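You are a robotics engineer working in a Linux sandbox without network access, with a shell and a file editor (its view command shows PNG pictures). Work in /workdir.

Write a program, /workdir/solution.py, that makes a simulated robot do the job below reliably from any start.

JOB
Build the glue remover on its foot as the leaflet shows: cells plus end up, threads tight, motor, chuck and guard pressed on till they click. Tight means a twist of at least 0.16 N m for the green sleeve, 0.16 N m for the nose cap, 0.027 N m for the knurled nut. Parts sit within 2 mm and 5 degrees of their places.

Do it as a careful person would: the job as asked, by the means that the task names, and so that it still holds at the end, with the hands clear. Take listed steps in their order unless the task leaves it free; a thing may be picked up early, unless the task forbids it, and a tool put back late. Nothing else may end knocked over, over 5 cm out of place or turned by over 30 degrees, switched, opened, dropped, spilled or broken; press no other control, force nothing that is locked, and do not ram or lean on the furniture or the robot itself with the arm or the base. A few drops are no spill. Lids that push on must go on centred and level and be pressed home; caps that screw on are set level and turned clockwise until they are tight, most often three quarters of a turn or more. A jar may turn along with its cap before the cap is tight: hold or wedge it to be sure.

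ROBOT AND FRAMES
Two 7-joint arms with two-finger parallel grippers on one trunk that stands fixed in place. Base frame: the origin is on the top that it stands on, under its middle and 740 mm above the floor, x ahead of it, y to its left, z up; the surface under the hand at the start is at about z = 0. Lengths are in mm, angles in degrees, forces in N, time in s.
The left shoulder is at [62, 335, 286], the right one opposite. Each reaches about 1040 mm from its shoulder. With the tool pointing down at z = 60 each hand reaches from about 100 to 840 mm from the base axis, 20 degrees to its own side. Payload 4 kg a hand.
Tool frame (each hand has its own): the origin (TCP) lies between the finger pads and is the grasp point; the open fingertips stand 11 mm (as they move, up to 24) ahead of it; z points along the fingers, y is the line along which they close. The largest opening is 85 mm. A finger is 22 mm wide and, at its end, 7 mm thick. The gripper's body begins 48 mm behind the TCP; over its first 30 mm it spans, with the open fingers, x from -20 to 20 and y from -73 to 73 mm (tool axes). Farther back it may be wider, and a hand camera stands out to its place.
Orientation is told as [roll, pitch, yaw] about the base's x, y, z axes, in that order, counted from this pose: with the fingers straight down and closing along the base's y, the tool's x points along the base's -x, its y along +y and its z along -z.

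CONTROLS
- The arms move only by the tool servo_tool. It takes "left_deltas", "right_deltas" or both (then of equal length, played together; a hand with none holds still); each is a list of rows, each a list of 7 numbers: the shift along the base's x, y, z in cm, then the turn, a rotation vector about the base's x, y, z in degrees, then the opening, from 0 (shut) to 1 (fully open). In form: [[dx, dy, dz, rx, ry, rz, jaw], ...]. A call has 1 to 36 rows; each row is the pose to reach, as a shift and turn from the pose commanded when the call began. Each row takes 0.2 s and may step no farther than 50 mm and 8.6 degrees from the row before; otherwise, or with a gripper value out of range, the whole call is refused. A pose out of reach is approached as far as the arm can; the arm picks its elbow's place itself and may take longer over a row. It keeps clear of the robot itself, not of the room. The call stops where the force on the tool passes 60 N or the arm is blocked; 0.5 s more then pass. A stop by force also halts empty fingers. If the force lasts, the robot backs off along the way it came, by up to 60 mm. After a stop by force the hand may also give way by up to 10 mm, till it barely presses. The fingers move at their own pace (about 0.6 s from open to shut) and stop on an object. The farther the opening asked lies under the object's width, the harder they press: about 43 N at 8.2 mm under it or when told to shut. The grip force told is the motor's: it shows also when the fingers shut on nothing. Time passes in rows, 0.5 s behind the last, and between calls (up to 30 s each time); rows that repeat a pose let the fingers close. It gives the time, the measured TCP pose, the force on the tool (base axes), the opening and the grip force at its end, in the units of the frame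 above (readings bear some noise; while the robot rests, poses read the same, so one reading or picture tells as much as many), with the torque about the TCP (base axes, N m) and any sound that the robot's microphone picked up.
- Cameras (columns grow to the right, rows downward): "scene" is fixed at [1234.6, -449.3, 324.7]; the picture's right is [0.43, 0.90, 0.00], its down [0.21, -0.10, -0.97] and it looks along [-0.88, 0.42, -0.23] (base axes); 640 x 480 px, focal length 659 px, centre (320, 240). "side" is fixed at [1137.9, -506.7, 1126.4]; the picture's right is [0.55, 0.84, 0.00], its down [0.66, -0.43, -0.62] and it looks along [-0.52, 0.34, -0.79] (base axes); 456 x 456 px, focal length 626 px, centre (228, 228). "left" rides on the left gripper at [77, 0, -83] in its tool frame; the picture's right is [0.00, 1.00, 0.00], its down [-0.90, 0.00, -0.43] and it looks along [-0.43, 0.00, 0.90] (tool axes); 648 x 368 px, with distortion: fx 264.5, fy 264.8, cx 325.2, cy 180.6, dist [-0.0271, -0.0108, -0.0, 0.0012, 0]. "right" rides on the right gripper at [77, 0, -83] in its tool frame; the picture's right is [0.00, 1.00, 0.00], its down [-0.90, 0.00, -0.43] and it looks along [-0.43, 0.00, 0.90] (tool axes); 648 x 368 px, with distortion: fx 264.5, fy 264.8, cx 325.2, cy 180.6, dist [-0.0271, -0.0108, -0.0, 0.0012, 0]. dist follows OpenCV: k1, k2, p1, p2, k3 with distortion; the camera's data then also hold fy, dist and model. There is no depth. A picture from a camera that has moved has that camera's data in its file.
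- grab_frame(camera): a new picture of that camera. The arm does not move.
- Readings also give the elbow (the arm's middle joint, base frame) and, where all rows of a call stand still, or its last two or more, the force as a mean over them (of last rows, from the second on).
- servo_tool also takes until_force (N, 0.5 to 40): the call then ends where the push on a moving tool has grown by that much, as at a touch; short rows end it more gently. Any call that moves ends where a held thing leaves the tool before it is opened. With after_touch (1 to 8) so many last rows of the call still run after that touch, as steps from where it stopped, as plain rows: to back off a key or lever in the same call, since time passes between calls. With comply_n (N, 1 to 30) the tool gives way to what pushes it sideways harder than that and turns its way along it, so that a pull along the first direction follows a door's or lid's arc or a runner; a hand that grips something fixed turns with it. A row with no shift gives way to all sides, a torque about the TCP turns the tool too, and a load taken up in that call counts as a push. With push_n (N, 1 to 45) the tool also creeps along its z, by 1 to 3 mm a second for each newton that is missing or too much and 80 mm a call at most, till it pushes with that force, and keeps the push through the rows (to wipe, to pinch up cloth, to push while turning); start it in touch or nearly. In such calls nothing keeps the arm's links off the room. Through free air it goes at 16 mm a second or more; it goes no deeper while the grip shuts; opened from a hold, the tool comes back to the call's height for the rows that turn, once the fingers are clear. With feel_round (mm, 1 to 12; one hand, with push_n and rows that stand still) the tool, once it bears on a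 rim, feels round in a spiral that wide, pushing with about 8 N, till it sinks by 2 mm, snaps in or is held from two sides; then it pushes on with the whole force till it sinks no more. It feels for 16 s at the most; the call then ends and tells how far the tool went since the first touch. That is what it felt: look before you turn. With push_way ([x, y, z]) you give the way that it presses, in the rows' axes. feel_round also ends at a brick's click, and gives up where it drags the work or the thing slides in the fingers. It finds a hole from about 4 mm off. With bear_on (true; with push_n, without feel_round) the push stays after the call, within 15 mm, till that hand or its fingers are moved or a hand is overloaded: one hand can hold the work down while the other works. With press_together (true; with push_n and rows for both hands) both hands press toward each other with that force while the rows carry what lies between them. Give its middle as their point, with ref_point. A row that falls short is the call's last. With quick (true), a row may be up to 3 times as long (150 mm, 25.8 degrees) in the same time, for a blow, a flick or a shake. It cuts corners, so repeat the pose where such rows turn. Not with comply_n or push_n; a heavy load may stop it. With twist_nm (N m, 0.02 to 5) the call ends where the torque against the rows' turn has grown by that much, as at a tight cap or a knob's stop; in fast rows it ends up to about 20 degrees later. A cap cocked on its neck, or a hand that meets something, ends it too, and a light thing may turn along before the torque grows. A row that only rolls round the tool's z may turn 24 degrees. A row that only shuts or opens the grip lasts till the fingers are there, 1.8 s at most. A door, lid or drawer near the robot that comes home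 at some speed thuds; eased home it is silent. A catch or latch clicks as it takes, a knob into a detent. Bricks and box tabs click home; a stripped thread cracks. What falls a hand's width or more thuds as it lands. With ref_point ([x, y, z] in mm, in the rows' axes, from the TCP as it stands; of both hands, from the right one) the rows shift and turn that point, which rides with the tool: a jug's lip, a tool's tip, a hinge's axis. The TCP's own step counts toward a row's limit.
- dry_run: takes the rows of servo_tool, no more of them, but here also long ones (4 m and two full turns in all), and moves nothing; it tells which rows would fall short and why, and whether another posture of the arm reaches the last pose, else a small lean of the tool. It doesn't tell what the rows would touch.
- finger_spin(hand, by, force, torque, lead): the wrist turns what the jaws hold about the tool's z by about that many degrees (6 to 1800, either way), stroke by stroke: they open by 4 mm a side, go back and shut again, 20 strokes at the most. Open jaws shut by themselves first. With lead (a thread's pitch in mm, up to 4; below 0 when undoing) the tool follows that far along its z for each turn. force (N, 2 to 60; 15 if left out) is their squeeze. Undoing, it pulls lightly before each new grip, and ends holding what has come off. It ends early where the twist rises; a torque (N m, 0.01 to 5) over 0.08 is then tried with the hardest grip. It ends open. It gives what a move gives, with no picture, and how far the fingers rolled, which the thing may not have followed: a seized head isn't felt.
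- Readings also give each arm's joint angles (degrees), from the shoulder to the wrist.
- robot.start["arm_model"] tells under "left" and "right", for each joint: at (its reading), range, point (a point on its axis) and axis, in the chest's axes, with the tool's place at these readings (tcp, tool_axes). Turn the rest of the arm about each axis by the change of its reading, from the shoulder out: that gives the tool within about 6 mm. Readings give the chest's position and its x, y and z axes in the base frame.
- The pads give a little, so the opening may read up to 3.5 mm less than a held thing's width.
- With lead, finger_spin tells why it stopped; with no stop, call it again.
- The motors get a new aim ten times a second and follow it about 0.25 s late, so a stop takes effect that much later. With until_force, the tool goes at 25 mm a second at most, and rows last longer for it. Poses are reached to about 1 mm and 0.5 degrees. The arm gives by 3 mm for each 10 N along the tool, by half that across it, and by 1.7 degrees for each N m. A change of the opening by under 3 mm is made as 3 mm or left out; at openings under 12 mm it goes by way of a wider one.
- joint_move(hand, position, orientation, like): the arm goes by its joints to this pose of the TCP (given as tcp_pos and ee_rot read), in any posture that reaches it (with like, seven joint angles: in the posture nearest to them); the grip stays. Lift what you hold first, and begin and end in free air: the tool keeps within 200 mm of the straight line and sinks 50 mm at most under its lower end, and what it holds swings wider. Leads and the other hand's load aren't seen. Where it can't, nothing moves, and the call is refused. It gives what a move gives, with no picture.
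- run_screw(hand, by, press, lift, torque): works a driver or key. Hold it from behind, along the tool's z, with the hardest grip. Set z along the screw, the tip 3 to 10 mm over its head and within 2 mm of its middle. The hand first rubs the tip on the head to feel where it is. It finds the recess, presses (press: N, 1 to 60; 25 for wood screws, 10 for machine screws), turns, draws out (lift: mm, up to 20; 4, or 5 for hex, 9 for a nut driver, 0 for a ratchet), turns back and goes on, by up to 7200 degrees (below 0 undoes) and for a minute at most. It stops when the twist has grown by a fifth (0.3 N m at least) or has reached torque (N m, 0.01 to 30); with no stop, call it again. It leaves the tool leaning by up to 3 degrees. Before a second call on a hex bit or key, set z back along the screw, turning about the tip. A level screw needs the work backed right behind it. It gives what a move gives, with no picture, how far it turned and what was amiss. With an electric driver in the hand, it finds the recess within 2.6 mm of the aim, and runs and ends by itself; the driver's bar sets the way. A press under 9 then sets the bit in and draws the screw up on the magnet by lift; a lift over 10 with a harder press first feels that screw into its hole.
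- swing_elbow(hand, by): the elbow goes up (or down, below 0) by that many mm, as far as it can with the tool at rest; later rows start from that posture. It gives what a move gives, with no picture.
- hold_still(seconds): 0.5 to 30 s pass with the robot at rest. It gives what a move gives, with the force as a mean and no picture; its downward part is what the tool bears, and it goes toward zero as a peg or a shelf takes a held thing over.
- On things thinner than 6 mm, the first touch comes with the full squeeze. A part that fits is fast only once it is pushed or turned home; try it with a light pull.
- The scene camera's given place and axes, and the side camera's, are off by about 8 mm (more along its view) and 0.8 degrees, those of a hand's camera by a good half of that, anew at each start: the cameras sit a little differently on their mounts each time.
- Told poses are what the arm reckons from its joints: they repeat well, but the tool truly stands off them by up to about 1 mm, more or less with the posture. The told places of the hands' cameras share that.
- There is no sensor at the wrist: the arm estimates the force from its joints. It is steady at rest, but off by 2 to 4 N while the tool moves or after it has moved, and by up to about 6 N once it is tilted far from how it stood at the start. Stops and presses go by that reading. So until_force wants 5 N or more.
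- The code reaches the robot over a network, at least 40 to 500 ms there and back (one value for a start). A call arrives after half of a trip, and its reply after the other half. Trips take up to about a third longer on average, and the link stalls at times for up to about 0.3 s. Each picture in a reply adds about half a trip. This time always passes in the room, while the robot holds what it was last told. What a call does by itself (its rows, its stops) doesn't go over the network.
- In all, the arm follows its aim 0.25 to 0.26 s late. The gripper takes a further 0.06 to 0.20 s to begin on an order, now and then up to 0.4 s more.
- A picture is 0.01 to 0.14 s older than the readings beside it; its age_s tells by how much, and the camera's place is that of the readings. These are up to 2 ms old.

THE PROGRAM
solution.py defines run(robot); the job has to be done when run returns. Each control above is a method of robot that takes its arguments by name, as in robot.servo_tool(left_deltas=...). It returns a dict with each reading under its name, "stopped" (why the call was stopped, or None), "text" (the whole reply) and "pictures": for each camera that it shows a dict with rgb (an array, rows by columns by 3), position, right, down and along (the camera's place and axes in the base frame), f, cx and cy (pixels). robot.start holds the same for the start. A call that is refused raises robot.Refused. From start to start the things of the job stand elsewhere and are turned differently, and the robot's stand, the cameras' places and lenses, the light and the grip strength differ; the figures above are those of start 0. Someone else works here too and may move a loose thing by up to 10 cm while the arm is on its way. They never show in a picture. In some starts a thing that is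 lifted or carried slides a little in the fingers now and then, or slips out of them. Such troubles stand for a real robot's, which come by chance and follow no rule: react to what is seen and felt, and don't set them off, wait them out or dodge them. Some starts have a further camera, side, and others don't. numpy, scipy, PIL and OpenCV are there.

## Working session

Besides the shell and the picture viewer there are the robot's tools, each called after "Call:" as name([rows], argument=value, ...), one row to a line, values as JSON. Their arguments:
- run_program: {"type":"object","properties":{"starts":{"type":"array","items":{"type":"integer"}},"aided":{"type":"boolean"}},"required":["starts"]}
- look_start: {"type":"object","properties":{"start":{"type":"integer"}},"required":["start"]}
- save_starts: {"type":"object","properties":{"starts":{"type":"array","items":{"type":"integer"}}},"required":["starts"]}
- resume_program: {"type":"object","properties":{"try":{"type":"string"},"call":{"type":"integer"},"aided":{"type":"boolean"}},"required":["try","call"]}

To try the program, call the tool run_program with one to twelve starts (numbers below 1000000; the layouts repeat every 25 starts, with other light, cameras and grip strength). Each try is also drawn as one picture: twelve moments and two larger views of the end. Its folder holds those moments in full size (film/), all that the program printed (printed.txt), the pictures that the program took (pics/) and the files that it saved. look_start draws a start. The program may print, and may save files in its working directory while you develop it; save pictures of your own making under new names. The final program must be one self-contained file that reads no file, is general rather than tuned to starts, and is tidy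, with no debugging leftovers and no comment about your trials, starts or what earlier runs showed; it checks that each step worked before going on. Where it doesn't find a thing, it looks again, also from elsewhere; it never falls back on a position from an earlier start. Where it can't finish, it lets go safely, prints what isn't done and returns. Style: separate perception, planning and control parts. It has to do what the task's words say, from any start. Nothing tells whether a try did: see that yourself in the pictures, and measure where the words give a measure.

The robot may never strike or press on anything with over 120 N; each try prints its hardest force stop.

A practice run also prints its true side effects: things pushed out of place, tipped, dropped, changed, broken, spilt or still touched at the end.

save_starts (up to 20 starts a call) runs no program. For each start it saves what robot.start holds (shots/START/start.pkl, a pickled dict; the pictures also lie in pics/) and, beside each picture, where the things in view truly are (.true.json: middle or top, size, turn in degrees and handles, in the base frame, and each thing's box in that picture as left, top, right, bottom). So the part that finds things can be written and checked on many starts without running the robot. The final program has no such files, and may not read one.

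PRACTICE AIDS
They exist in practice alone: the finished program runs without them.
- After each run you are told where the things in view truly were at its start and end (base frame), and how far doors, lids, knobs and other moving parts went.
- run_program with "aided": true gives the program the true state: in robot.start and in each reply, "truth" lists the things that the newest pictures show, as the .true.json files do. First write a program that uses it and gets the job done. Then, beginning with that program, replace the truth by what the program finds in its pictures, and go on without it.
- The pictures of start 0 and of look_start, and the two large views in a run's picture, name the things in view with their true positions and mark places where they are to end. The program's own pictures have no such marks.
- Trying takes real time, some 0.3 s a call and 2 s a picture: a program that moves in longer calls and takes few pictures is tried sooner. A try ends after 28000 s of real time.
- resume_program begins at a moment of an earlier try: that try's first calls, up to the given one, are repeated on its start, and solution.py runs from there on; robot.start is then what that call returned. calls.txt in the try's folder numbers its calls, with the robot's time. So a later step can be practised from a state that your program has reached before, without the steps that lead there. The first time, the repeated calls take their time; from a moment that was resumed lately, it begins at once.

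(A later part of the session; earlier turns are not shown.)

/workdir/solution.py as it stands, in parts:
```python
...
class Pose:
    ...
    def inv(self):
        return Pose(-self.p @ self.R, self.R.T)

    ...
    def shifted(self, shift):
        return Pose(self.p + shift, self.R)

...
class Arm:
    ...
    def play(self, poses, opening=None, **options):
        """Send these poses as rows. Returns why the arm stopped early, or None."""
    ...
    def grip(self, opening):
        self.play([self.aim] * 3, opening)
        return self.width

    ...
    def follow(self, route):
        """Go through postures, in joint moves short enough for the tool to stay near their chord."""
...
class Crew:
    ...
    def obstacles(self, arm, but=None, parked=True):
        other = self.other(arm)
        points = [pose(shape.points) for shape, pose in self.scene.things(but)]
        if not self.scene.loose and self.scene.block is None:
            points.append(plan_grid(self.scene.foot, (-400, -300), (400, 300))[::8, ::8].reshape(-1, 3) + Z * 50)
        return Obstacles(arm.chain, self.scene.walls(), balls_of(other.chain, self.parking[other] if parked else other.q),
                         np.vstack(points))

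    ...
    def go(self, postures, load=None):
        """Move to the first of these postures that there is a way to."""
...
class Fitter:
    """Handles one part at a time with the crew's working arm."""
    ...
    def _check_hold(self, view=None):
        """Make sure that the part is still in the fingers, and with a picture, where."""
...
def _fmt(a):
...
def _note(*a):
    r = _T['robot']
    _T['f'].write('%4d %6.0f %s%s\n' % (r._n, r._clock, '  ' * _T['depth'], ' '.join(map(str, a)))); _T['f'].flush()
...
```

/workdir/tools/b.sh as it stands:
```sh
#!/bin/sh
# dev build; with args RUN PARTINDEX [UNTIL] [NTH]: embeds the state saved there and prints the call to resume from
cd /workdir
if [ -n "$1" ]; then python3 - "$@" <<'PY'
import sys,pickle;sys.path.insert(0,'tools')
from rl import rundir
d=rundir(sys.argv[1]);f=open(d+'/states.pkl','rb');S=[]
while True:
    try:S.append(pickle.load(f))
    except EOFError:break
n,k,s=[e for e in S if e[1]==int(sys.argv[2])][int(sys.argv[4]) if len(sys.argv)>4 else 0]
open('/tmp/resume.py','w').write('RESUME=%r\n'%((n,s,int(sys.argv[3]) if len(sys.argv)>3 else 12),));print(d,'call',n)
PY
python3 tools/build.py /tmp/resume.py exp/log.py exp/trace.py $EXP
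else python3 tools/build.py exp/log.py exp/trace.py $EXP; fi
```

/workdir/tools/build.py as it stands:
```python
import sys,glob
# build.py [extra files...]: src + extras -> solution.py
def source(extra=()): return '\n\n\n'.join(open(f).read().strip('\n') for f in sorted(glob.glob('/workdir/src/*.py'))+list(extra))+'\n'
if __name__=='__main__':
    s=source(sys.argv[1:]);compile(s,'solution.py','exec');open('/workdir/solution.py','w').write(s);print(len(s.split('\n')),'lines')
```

```bash
cd /workdir; cat exp/log.py exp/trace.py; cat tools/t.sh; cat exp/f2.py | head -60; tools/t.sh 38_2 163 260 | cut -c1-170 | head -90
```

```text
class Logged:
    def __init__(s,robot):
        s._r=robot;s.start=robot.start;s.Refused=robot.Refused;s._n=0;s._clock=0.
        s._f=open('log.pkl','wb');s._dump('start',{},robot.start,0)
    def _dump(s,name,kw,o,dt):
        import pickle
        o=dict(o);o['pictures']={c:{**p,'rgb':cv2.imencode('.png',p['rgb'])[1]} for c,p in o.get('pictures',{}).items()}
        pickle.dump((s._n,name,kw,o,dt),s._f);s._f.flush()
    def __getattr__(s,name):
        fn=getattr(s._r,name)
        def call(**kw):
            import time
            t=time.time();s._n+=1;o=s.last=fn(**kw);s._clock=o.get('clock',s._clock);s._dump(name,kw,o,time.time()-t);return o
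        return call
import time as _time, pickle as _pickle, traceback as _tb, builtins as _b, base64 as _b64
RESUME = globals().get('RESUME')
_T = {'f': None, 'depth': 0, 'robot': None}
def _fmt(a):
    if isinstance(a, Part): return a.name
    if isinstance(a, Pose): return '%r/ax%s/y%.1f' % (a, np.round(a.axis, 3).tolist(), a.yaw)
    if isinstance(a, Carry): return 'Carry(%.2f %s w%.1f open%s grasp%s goal%s above%s over%s)' % (a.cost, a.side, a.width, np.round(a.opening,1).tolist(), _fmt(a.grasp), _fmt(a.goal), np.round(a.above).astype(int).tolist(), np.round(a.over).astype(int).tolist())
    if isinstance(a, (float, np.floating)): return '%.2f' % a
    if isinstance(a, np.ndarray): return str(np.round(a, 2).tolist()) if a.size < 9 else 'arr%s' % (a.shape,)
    if isinstance(a, tuple) and len(a) < 5 and not isinstance(a, Worker): return '(' + ', '.join(map(_fmt, a)) + ')'
    if isinstance(a, (list, tuple)): return '[%d]' % len(a)
    if isinstance(a, (str, int, bool, np.bool_, np.integer)) or a is None: return str(a)
    if isinstance(a, Arm): return a.side
    return ''
def _note(*a):
    r = _T['robot']
    _T['f'].write('%4d %6.0f %s%s\n' % (r._n, r._clock, '  ' * _T['depth'], ' '.join(map(str, a)))); _T['f'].flush()
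def print(*a):
    _note('PRINT', *a); _b.print('[%d]' % _T['robot']._n, *a)
def _trace(owner, name, enter=True, after=None):
    fn = owner[name] if isinstance(owner, dict) else getattr(owner, name)
    def w(*a, **k):
        head = '%s(%s)' % (name, ', '.join(filter(None, [_fmt(x) for x in a] + ['%s=%s' % (n, _fmt(x)) for n, x in k.items()])))
        if enter: _note('>', head)
        _T['depth'] += 1; t = _time.process_time()
        try: o = fn(*a, **k)
        finally: _T['depth'] -= 1
        t = _time.process_time() - t
        extra = after(a, o) if after else ''
        if not enter or o is not None or extra: _note('<' if enter else '=', name if enter else head, '->', _fmt(o), extra, '[%.1fs]' % t if t > 1.5 else '')
        return o
    if isinstance(owner, dict): owner[name] = w
    else: setattr(owner, name, w)
def _arm(a, o):
    m = a[0]; return 'tcp%r F%s w%.1f %s' % (m.pose, np.round(m.force, 1).tolist(), m.width, m.reply.get('heard') or '')
def _loose(a, o):
    s = a[0].scene; return '\n' + '\n'.join('              %s %s' % (p.name, _fmt(q)) for p, q in s.loose.items()) + '\n              block %s leaflet %s' % (_fmt(s.block), _fmt(s.leaflet))
for n in ('build_next', 'clear_round_foot', 'move_aside', 'place', 'make_room', 'stand_clear', 'review', 'verify', 'take_off', 'sits'): _trace(Job, n)
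for n in ('set_down', 'insert', '_feel_in', 'recover', '_stand_over', 'click', 'screw', 'unscrew', 'square_up'): _trace(Fitter, n)
_trace(Fitter, 'take', after=lambda a, o: 'held ' + _fmt(a[0].held) + ' planned ' + _fmt(a[2].grasp.inv()))
_trace(Crew, 'calibrate', after=lambda a, o: 'mount %s %s foot %s' % (a[1].mount, _fmt(rotvec(a[1].mount.R)), _fmt(a[1].foot)))
_trace(Crew, 'survey', after=_loose)
_trace(Crew, 'examine', after=lambda a, o: _fmt(a[0].scene.loose.get(a[1])))
_trace(Crew, 'inspect', after=lambda a, o: _fmt(a[0].scene.foot.inv() @ a[0].scene.built[a[1]]) if o else '')
_trace(Crew, 'find')
for n in ('identify', 'misplacement', 'measure', 'rule_out'): _trace(Scene, n, False)
_trace(Scene, 'search', False, lambda a, o: _fmt(a[0].loose.get(a[1])))
for n in ('play', 'spin', 'joint_move'): _trace(Arm, n, False, _arm)
_trace(Arm, 'look', False)
for n in ('plan_toward_seat', 'plan_stand', 'fit_gripped', 'fit_held', 'fit_foot_freely'): _trace(globals(), n, False)
def _pack(x):
    if isinstance(x, Pose): return ('#pose', x.p.tolist(), x.R.tolist())
    if isinstance(x, Part): return ('#part', x.name)
    if isinstance(x, Shape): return ('#shape', next(k for k, v in globals().items() if v is x))
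    if isinstance(x, np.ndarray): return ('#arr', x.tolist(), str(x.dtype))
    if isinstance(x, dict): return ('#dict', [(_pack(k), _pack(v)) for k, v in x.items()])
    if isinstance(x, (list, tuple, set)): return ('#' + type(x).__name__, [_pack(v) for v in x])
    return x.item() if isinstance(x, np.generic) else x
def _unpack(x):
    if not isinstance(x, tuple): return x
    k = x[0]
    if k == '#pose': return Pose(x[1], x[2])
    if k == '#part': return NAMED[x[1]]
    if k == '#shape': return globals()[x[1]]
    if k == '#arr': return np.array(x[1], x[2])
    if k == '#dict': return {_unpack(a): _unpack(b) for a, b in x[1]}
    return {'#list': list, '#tuple': tuple, '#set': set}[k](_unpack(v) for v in x[1])
def _state(job):
    c = job.crew
    return _pack({'scene': vars(job.scene), 'done': job.done, 'more': (job.in_doubt, job.fitter.clicked, job.fitter.turned), 'main': c.main.side, 'arm': c.arm.side,
                  'arms': {s: {k: v for k, v in vars(a).items() if k not in ('robot', 'chain', 'reply')} for s, a in c.arms.items()},
                  'parking': {a.side: q for a, q in c.parking.items()},
                  'start': {k: _T['robot'].start[k] for k in ('arm_model', 'chest position', 'chest axes')}})
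def _restore(robot, state):
    s = _unpack(state); job = Job.__new__(Job); c = Crew.__new__(Crew); c.scene = Scene.__new__(Scene); vars(c.scene).update(s['scene'])
    if robot is not None and hasattr(robot, '_r'): robot.start = {**robot.start, **s['start']}
    c.arms = {}
    for side, v in s['arms'].items():
        a = c.arms[side] = Arm.__new__(Arm); vars(a).update(v); a.robot = robot; a.chain = Chain(s['start'], side)
    c.parking = {c.arms[k]: q for k, q in s['parking'].items()}; c.main, c.arm = c.arms[s['main']], c.arms[s['arm']]
    job.robot, job.done, job.crew, job.scene, job.fitter = robot, s['done'], c, c.scene, Fitter(c)
    job.setbacks = 0; job.in_doubt, job.fitter.clicked, job.fitter.turned = s.get('more', (False, set(), job.fitter.turned))
    return job
_build_next = Job.build_next
def _saving(job):
    with open('states.pkl', 'ab') as f: _pickle.dump((_T['robot']._n, len(job.done), _state(job)), f)
    _note('=====', PARTS[len(job.done)].name)
    return _build_next(job)
Job.build_next = _saving
_run = run
def run(robot):
    global Job
    robot = _T['robot'] = Logged(robot); _T['f'] = open('trace.txt', 'w')
    if RESUME:
        robot._n = RESUME[0]; job = _restore(robot, RESUME[1]); cls = Job
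        with open('states.pkl', 'ab') as f: _pickle.dump((robot._n, len(job.done), RESUME[1]), f)
        def work():
            while len(job.done) < RESUME[2]: job.attempt(job.build_next)
        job.work = (lambda: experiment(job)) if 'experiment' in globals() else work; Job = lambda robot: job
    try: _run(robot)
    except Exception:
        _note(_tb.format_exc()); _b.print(_tb.format_exc()[-900:])
    _b.print('clock %.0f calls %d cpu %.0f' % (robot._clock, robot._n, _time.process_time()))
#!/bin/sh
# t.sh RUN_START FROM TO [all]: compact trace
f=$(ls -d /workdir/runs/$(printf %03d ${1%_*})_start${1#*_})/trace.txt
awk -v a=${2:-0} -v b=${3:-99999} '$1+0>=a && $1+0<=b' $f | { if [ -z "$4" ]; then grep -v -e '= joint_move.*None tcp' -e '= look' -e '> find' -e '> examine' -e '> inspect' -e '> place' -e '> build_next' -e '= misplacement'; else cat; fi; } | sed -E 's/stopped in row ([0-9]+) \([a-z]+ hand\): the force on the tool changed.*tool got/TOUCH\1/; s/ -> None//; s/, None//; s/ +/ /g; s/ax\[-?0.0, -?0.0, 1.0\]/up/g; s/, /,/g; s/(right|left),//; s/until_force/uf/; s/,push_way=\[3\]//; s/,arr\([0-9,]*\)//; s/(plan_toward_seat\([^)]*\)) -> .*, ?(True|False)\)/\1 \2/' | cut -c1-${W:-210}
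# data: every part is dropped in an odd attitude at an odd place, then pictured
def tru(job,name,near):
    o=job.robot.grab_frame(camera=job.crew.arm.side)
    T=[t for t in o['truth'] if name in t['name']]
    return min(T,key=lambda t:norm((np.array(t['centre'])-near)[:2])) if T else None
TN=dict(zip(PARTS,['purple cell','purple cell','contact bridge','round board','motor cup','silver motor','green sleeve','nose cap','brass chuck','steel rod','knurled nut','rod guard']))
def experiment(job):
    c,s,f=job.crew,job.scene,job.fitter
    job.attempt(c.use,c.main.side,tries=3);job.attempt(c.survey,tries=2)
    rng=np.random.default_rng(int(abs(s.foot.p[0]*1000))%9973);tags=[]
    for part in [PARTS[k] for k in(3,2,4,7,9,10,0,8,1,5,11)]:
      try:
        c.find(part);kind=rng.choice(['free','free','plate','block']) if part.radius>3 else rng.choice(['free','block'])
        W=c.workers(part)
        if kind=='free': p=free_spots(s,W[0].obstacles)[0]
        elif kind=='plate': p=s.foot([rng.choice([-55,55]),rng.uniform(-30,30),0] if rng.random()<.5 else [rng.uniform(-45,45),rng.choice([-38,38]),0])
        else: p=s.block([rng.uniform(-90,60),rng.uniform(-30,30),0])
        carry=None
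        for slope in ([SIDE,UP] if part.flat and rng.random()<.7 else [slope_of(s.loose[part]).__round__(-1)]):
            carry=carry or plan_carry(s,part,slope,part.resting(slope,p*[1,1,0]+Z*55),W)
        if carry is None: print('no carry',part.name);continue
        f.take(part,carry);a=c.arm;c.go([carry.over],f.load);T=carry.goal@carry.grasp;a.move(T,step=10)
        ax=np.cross(Z,carry.goal.axis);ax=unit(ax) if norm(ax)>.1 else T.R[:,1]
        a.move(a.aim.turned(turn(ax*rng.uniform(0,18)),carry.goal(part.shape.middle)));a.grip(85);f.part=None;a.move(a.aim.shifted(Z*40),rest=3)
        at=a.pose.p*[1,1,0];n0=job.robot._n;c.observe(at,300,0);t=tru(job,TN[part],at)
        if t is None: print(part.name,kind,'lost');continue
        s.loose[part]=part.resting(SIDE if 45<t['tilt']<135 else UP,[*t['centre'][:2],max(0,t['foot_top_z'][0])],t['yaw']);V=[]
        for k in range(4): V.append(c.observe(np.array(t['centre']),165,25 if k<2 else 42,V,part))
        print(part.name[-6:],kind,t['tilt'],t['foot_top_z']);tags.append((part.name,n0,job.robot._n,t,_state(job)));_pickle.dump(tags,open('tags.pkl','wb'))
      except (Setback,job.robot.Refused) as e: print(part.name,e);f.recover()
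def _work(job):
    with open('states.pkl','ab') as g: _pickle.dump((0,0,_state(job)),g)
    try: experiment(job)
    finally:
        with open('states.pkl','ab') as g: _pickle.dump((1,0,_state(job)),g)
Job.work=_work
 163 0 ===== round board
 163 0 > review()
 163 0 > verify(contact bridge)
 163 0 > sits(contact bridge,49,1.60)
 164 366 = play([3],85.00) tcp(642.4,-21.8,80.5) F[0.4,-1.1,0.9] w85.2 
 170 376 = measure(contact bridge,[2],[49.0,51.5]) -> (0.64,(498.3,-34.1,49.2)/ax[-0.0,0.004,1.0]/y0.8) 
 170 376 < inspect -> True (0.0,0.2,48.9)/ax[0.0,0.004,1.0]/y0.3 
 170 376 < sits -> True 
 170 376 < verify -> True 
 176 389 = search(round board,[2],(636.1,-59.5,25.3)/ax[0.008,-0.003,1.0]/y7.4,0.33) -> 0.26 None 
 176 389 = identify(round board,[2],(636.1,-59.5,25.3)/ax[0.008,-0.003,1.0]/y7.4) -> (0.01,(644.5,-79.0,37.7)/ax[0.129,-0.931,0.34]/y-45.4,0.00) [5.8s]
 176 389 = rule_out(round board,(636.1,-59.5,25.3)/ax[0.008,-0.003,1.0]/y7.4) 
 176 389 = search(round board,[1]) -> 0.40 (641.7,-12.3,0.3)/up/y-12.8 
 179 403 = search(round board,[2],(641.7,-12.3,0.3)/up/y-12.8,0.33) -> 0.30 None 
 179 403 = identify(round board,[2],(641.7,-12.3,0.3)/up/y-12.8) -> (0.68,(640.1,-11.4,4.5)/ax[-0.0,-0.0,-1.0]/y166.8,0.43) [2.4s]
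 179 403 < examine -> True (640.1,-11.4,4.5)/ax[-0.0,-0.0,-1.0]/y166.8 [13.1s]
 179 403 = plan_toward_seat(round board,[2],False) False [3.1s]
 179 403 > take(round board,Carry(1.54 right w39.0 open[53.0,53.0] grasp(0.0,0.0,-19.2)/up/y75.0 goal(449.5,-164.8,4.5)/ax[-0.0,-0.0,-1.0]/y165.0 above[29,60,0,49,0,71,63
 181 414 = play([3],53.00) tcp(640.2,-11.8,83.8) F[-1.7,-1.9,0.0] w53.1 
 182 416 = play([8],uf=9) tcp(640.1,-11.3,45.7) F[-1.2,-0.8,0.5] w53.1 
 184 418 = play([6],uf=7) tcp(640.2,-11.6,27.6) F[-0.9,-1.8,0.8] w53.1 
 185 422 = play([17],uf=5) -> TOUCH15 tcp(640.4,-11.4,19.6) F[-2.1,-1.6,1.3] w53.1 
 186 424 = play([3],0) tcp(640.6,-10.9,22.1) F[-1.0,-2.3,4.5] w37.5 
 187 424 = fit_gripped(round board,(640.0,-11.4,2.7)/ax[0.002,0.0,-1.0]/y166.8,[2]) -> (-1.2,-0.2,18.9)/ax[-0.006,0.001,1.0]/y-75.2 
 188 425 = play([4]) tcp(640.0,-11.7,27.3) F[-2.2,-2.7,-0.5] w37.5 
 189 427 = play([5]) tcp(639.3,-11.6,83.9) F[-0.6,-1.3,-0.4] w37.5 
 189 427 < take held (-1.2,-0.2,18.9)/ax[-0.006,0.001,1.0]/y-75.2 planned (0.0,-0.0,19.2)/up/y-75.0 
 189 427 > set_down((449.5,-164.8,4.5)/ax[-0.0,-0.0,-1.0]/y165.0,[22.74,32.76,-0.06,108.88,0.06,38.36,67.13],53.00)
 192 431 = fit_held(round board,(-1.2,-0.2,18.9)/ax[-0.006,0.001,1.0]/y-75.2) -> (-1.2,-0.2,18.9)/ax[-0.006,0.001,1.0]/y-75.2 
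 193 434 = play([12],uf=9) tcp(449.4,-163.9,28.2) F[-1.2,-0.7,1.5] w37.5 
 194 437 = play([13],uf=5) -> TOUCH9 tcp(449.7,-163.3,22.3) F[-1.3,-3.1,2.2] w37.5 
 195 438 = play([3],53.00) tcp(449.7,-163.3,22.3) F[-1.2,-3.1,1.8] w53.1 
 196 440 = play([5]) tcp(449.8,-163.2,52.4) F[-0.5,-1.8,0.2] w53.1 
 197 442 = play([3],85.00) tcp(450.0,-163.6,52.4) F[-0.6,-1.9,0.2] w85.2 
 203 453 = search(round board,[2],(449.5,-164.4,4.5)/ax[-0.0,-0.0,-1.0]/y165.0,0.33) -> 0.80 (449.4,-163.7,4.5)/ax[-0.0,-0.0,-1.0]/y165.1 
 203 453 = identify(round board,[2],(449.4,-163.7,4.5)/ax[-0.0,-0.0,-1.0]/y165.1) -> (0.80,(449.4,-163.7,4.5)/ax[-0.0,-0.0,-1.0]/y-14.9,0.47) [1.5s]
 203 453 < examine -> True (449.4,-163.7,4.5)/ax[-0.0,-0.0,-1.0]/y-14.9 [3.4s]
 203 453 = plan_toward_seat(round board,[2],False) False 
 203 453 > take(round board,Carry(3.99 right w39.0 open[53.0,53.0] grasp(8.3,8.3,-17.6)/ax[-0.586,-0.586,0.559]/y-135.0 goal(448.0,-164.0,19.5)/ax[0.255,-0.951,0.174]/y24
 206 464 = play([3],53.00) tcp(455.5,-173.7,81.9) F[-0.6,-1.1,-1.4] w53.1 
 207 467 = play([8],uf=9) tcp(454.9,-173.5,43.7) F[-2.9,-2.2,-1.7] w53.1 
 209 469 = play([6],uf=7) tcp(455.1,-174.3,26.1) F[-0.8,-2.7,-0.2] w53.1 
 210 472 = play([17],uf=5) -> TOUCH12 tcp(455.6,-174.7,20.2) F[-1.7,-1.7,0.3] w53.1 
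 211 473 = play([3],0) tcp(455.7,-174.4,21.6) F[-2.3,-1.7,0.5] w38.1 
 212 473 = fit_gripped(round board,(449.5,-164.1,5.0)/ax[0.002,0.001,-1.0]/y-14.9,[1]) -> (-6.5,0.1,19.2)/ax[-0.831,-0.001,0.556]/y118.9 
 213 475 = play([4]) tcp(455.4,-174.5,28.3) F[-3.2,-0.9,-2.0] w38.1 
 214 476 = play([5]) tcp(455.6,-174.3,81.5) F[-1.7,-1.3,-3.6] w38.1 
 214 476 < take held (-6.5,0.1,19.2)/ax[-0.831,-0.001,0.556]/y118.9 planned (-8.0,-0.0,19.6)/ax[-0.829,-0.0,0.559]/y119.2 
 214 476 > set_down((448.0,-164.0,19.5)/ax[0.255,-0.951,0.174]/y24.9,[49.58,49.37,-0.69,93.08,37.43,71.16,31.52],53.00)
 218 484 = fit_held(round board,(-6.5,0.1,19.2)/ax[-0.831,-0.001,0.556]/y118.9) -> (-6.5,0.1,19.2)/ax[-0.831,-0.001,0.556]/y118.9 
 219 487 = play([11],uf=9) tcp(443.2,-146.9,34.0) F[1.9,-0.3,3.0] w38.1 
 220 490 = play([13],uf=5) -> TOUCH9 tcp(443.1,-146.6,28.6) F[2.1,-1.9,3.2] w38.1 
 221 491 = play([3],53.00) tcp(443.2,-146.7,28.6) F[2.5,-1.9,2.7] w53.7 
 222 493 = play([6]) tcp(443.1,-146.4,58.4) F[1.8,-0.9,3.1] w53.7 
 223 494 = play([3]) tcp(443.0,-147.0,94.2) F[2.5,-1.2,1.4] w53.7 
 224 496 = play([3],85.00) tcp(443.1,-146.8,94.2) F[2.6,-1.1,1.3] w85.2 
 230 505 = search(round board,[2],(447.9,-163.9,19.5)/ax[0.255,-0.951,0.174]/y24.9,0.33) -> 0.64 (444.5,-153.2,0.3)/up/y59.6 
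 230 505 = identify(round board,[2],(444.5,-153.2,0.3)/up/y59.6) -> (0.64,(444.5,-153.2,0.3)/up/y59.6,0.27) [1.6s]
 230 505 < examine -> True (444.5,-153.2,0.3)/up/y59.6 [3.5s]
 230 505 = plan_toward_seat(round board,[2],False) True 
 230 505 > take(round board,Carry(1.46 right w24.0 open[38.0,38.0] grasp(0.0,0.0,25.5)/ax[0.0,0.0,-1.0]/y-90.0 goal(498.3,-34.0,60.8)/up/y0.8 above[24,33,0,109,0,39,-55] 
 232 511 = play([3],38.00) tcp(444.5,-153.6,85.8) F[-2.6,-1.1,0.0] w37.5 
 233 513 = play([8],uf=9) tcp(444.6,-153.3,48.0) F[-0.8,-2.7,1.6] w37.5 
 235 516 = play([7],uf=7) tcp(444.4,-153.0,29.4) F[-2.3,-2.7,0.9] w37.5 
 236 519 = play([17],uf=5) -> TOUCH14 tcp(444.7,-152.8,22.8) F[-3.1,-3.2,1.1] w37.5 
 237 521 = play([3],0) tcp(444.7,-152.7,25.3) F[-1.9,-3.4,6.6] w24.0 
 238 521 = fit_gripped(round board,(444.2,-153.1,-1.4)/ax[-0.002,-0.003,1.0]/y59.6,[1]) -> (-0.8,-0.2,26.2)/ax[0.011,-0.0,-1.0]/y-90.1 
 239 522 = play([4]) tcp(444.2,-153.1,31.3) F[-1.8,-2.3,-1.3] w24.0 
 240 524 = play([5]) tcp(444.5,-153.2,85.8) F[-1.9,-2.1,1.0] w24.0 
 240 524 < take held (-0.8,-0.2,26.2)/ax[0.011,-0.0,-1.0]/y-90.1 planned (0.0,0.0,25.5)/ax[0.0,0.0,-1.0]/y-90.0 
 240 524 > insert()
 242 530 = play([8]) tcp(498.0,-34.8,113.7) F[-1.9,-2.5,1.5] w24.0 
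 243 530 = fit_held(round board,(-0.8,-0.2,26.2)/ax[0.011,-0.0,-1.0]/y-90.1) -> (-0.8,-0.2,26.2)/ax[0.011,-0.0,-1.0]/y-90.1 
 244 532 = play([4],uf=9) tcp(497.8,-35.1,94.9) F[-1.3,-2.0,1.0] w24.0 
 244 532 > _feel_in((498.2,-34.4,60.3)/up/y0.8)
 245 536 = play([15],uf=6) tcp(498.5,-34.8,82.1) F[-3.2,-2.0,5.2] w24.0 
 246 538 = play([6],push_n=9.00) tcp(498.8,-34.3,82.2) F[-2.1,-1.9,7.6] w24.0 
 246 538 < _feel_in -> True 
 247 539 = play([3],38.00) tcp(498.7,-34.4,82.1) F[-1.7,-1.3,0.7] w38.4 
 248 541 = play([5]) tcp(497.8,-34.9,108.0) F[-2.2,-1.5,-0.4] w38.4 
 248 541 > sits(round board,57,1.60)
 249 543 = play([3],85.00) tcp(497.7,-35.1,107.6) F[-2.2,-1.5,-0.5] w85.2 
 255 552 = measure(round board,[2],[57.0,59.5,62.0]) -> (0.65,(498.0,-34.7,57.9)/ax[-0.005,0.005,1.0]/y0.8) 
 255 552 < inspect -> True (-0.2,-0.4,57.6)/ax[-0.005,0.005,1.0]/y0.3 [1.7s]
 255 552 < sits -> True [1.7s]
 255 552 > stand_clear()
 255 552 > recover()
 256 554 = play([3],85.00) tcp(510.8,-41.7,125.7) F[-2.8,-2.6,-0.7] w85.2 
 257 558 PRINT Not built: motor cup,motor,green sleeve,nose cap,brass chuck,steel rod,knurled nut,rod guard
```

```bash
cd /workdir; cat > exp/chaos.py <<'EOF'
# practice only: lets parts fall, to exercise the recovery
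_C = {'rng': None, 'count': {}}
_take = Fitter.take
def _chaos_take(f, part, carry):
    _take(f, part, carry)
    if _C['rng'] is None: _C['rng'] = np.random.default_rng(int(abs(f.scene.foot.p[0]) * 10) + 7 * int(abs(f.scene.foot.p[1])) + globals().get('SEED', 0))
    rng, n = _C['rng'], _C['count'].get(part, 0)
    if rng.random() > (0.42, 0.12, 0.0)[min(n, 2)]: return
    _C['count'][part] = n + 1
    a, u = f.arm, rng.random()
    mode = 'lift' if u < .35 else 'route' if u < .82 else 'over'
    if mode == 'route':
        route = f.crew.obstacles(a, parked=False).route(a.q, carry.over, f.load)
        if route is not None:
            way = [a.q, *route]; s = rng.uniform(.1, .95) * len(route); k = int(s)
            a.follow(way[1:k + 1] + [way[k] + (way[k + 1] - way[k]) * (s - k)])
    elif mode == 'over':
        f.crew.go([carry.over], f.load)
    _note('CHAOS', part.name, mode, _fmt(f.scene.foot.inv() @ a.pose @ f.held))
    d = np.r_[rng.normal(size=2), 0] * 6
    a.play([a.aim.shifted(d * k) for k in (1, 2, 3, 3)], min(carry.width + 7, 85)); a.grip(0)
    f._check_hold()
Fitter.take = _chaos_take
EOF
EXP=exp/chaos.py tools/b.sh; python3 -c "import ast;ast.parse(open('solution.py').read())"
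```

```text
2730 lines
```

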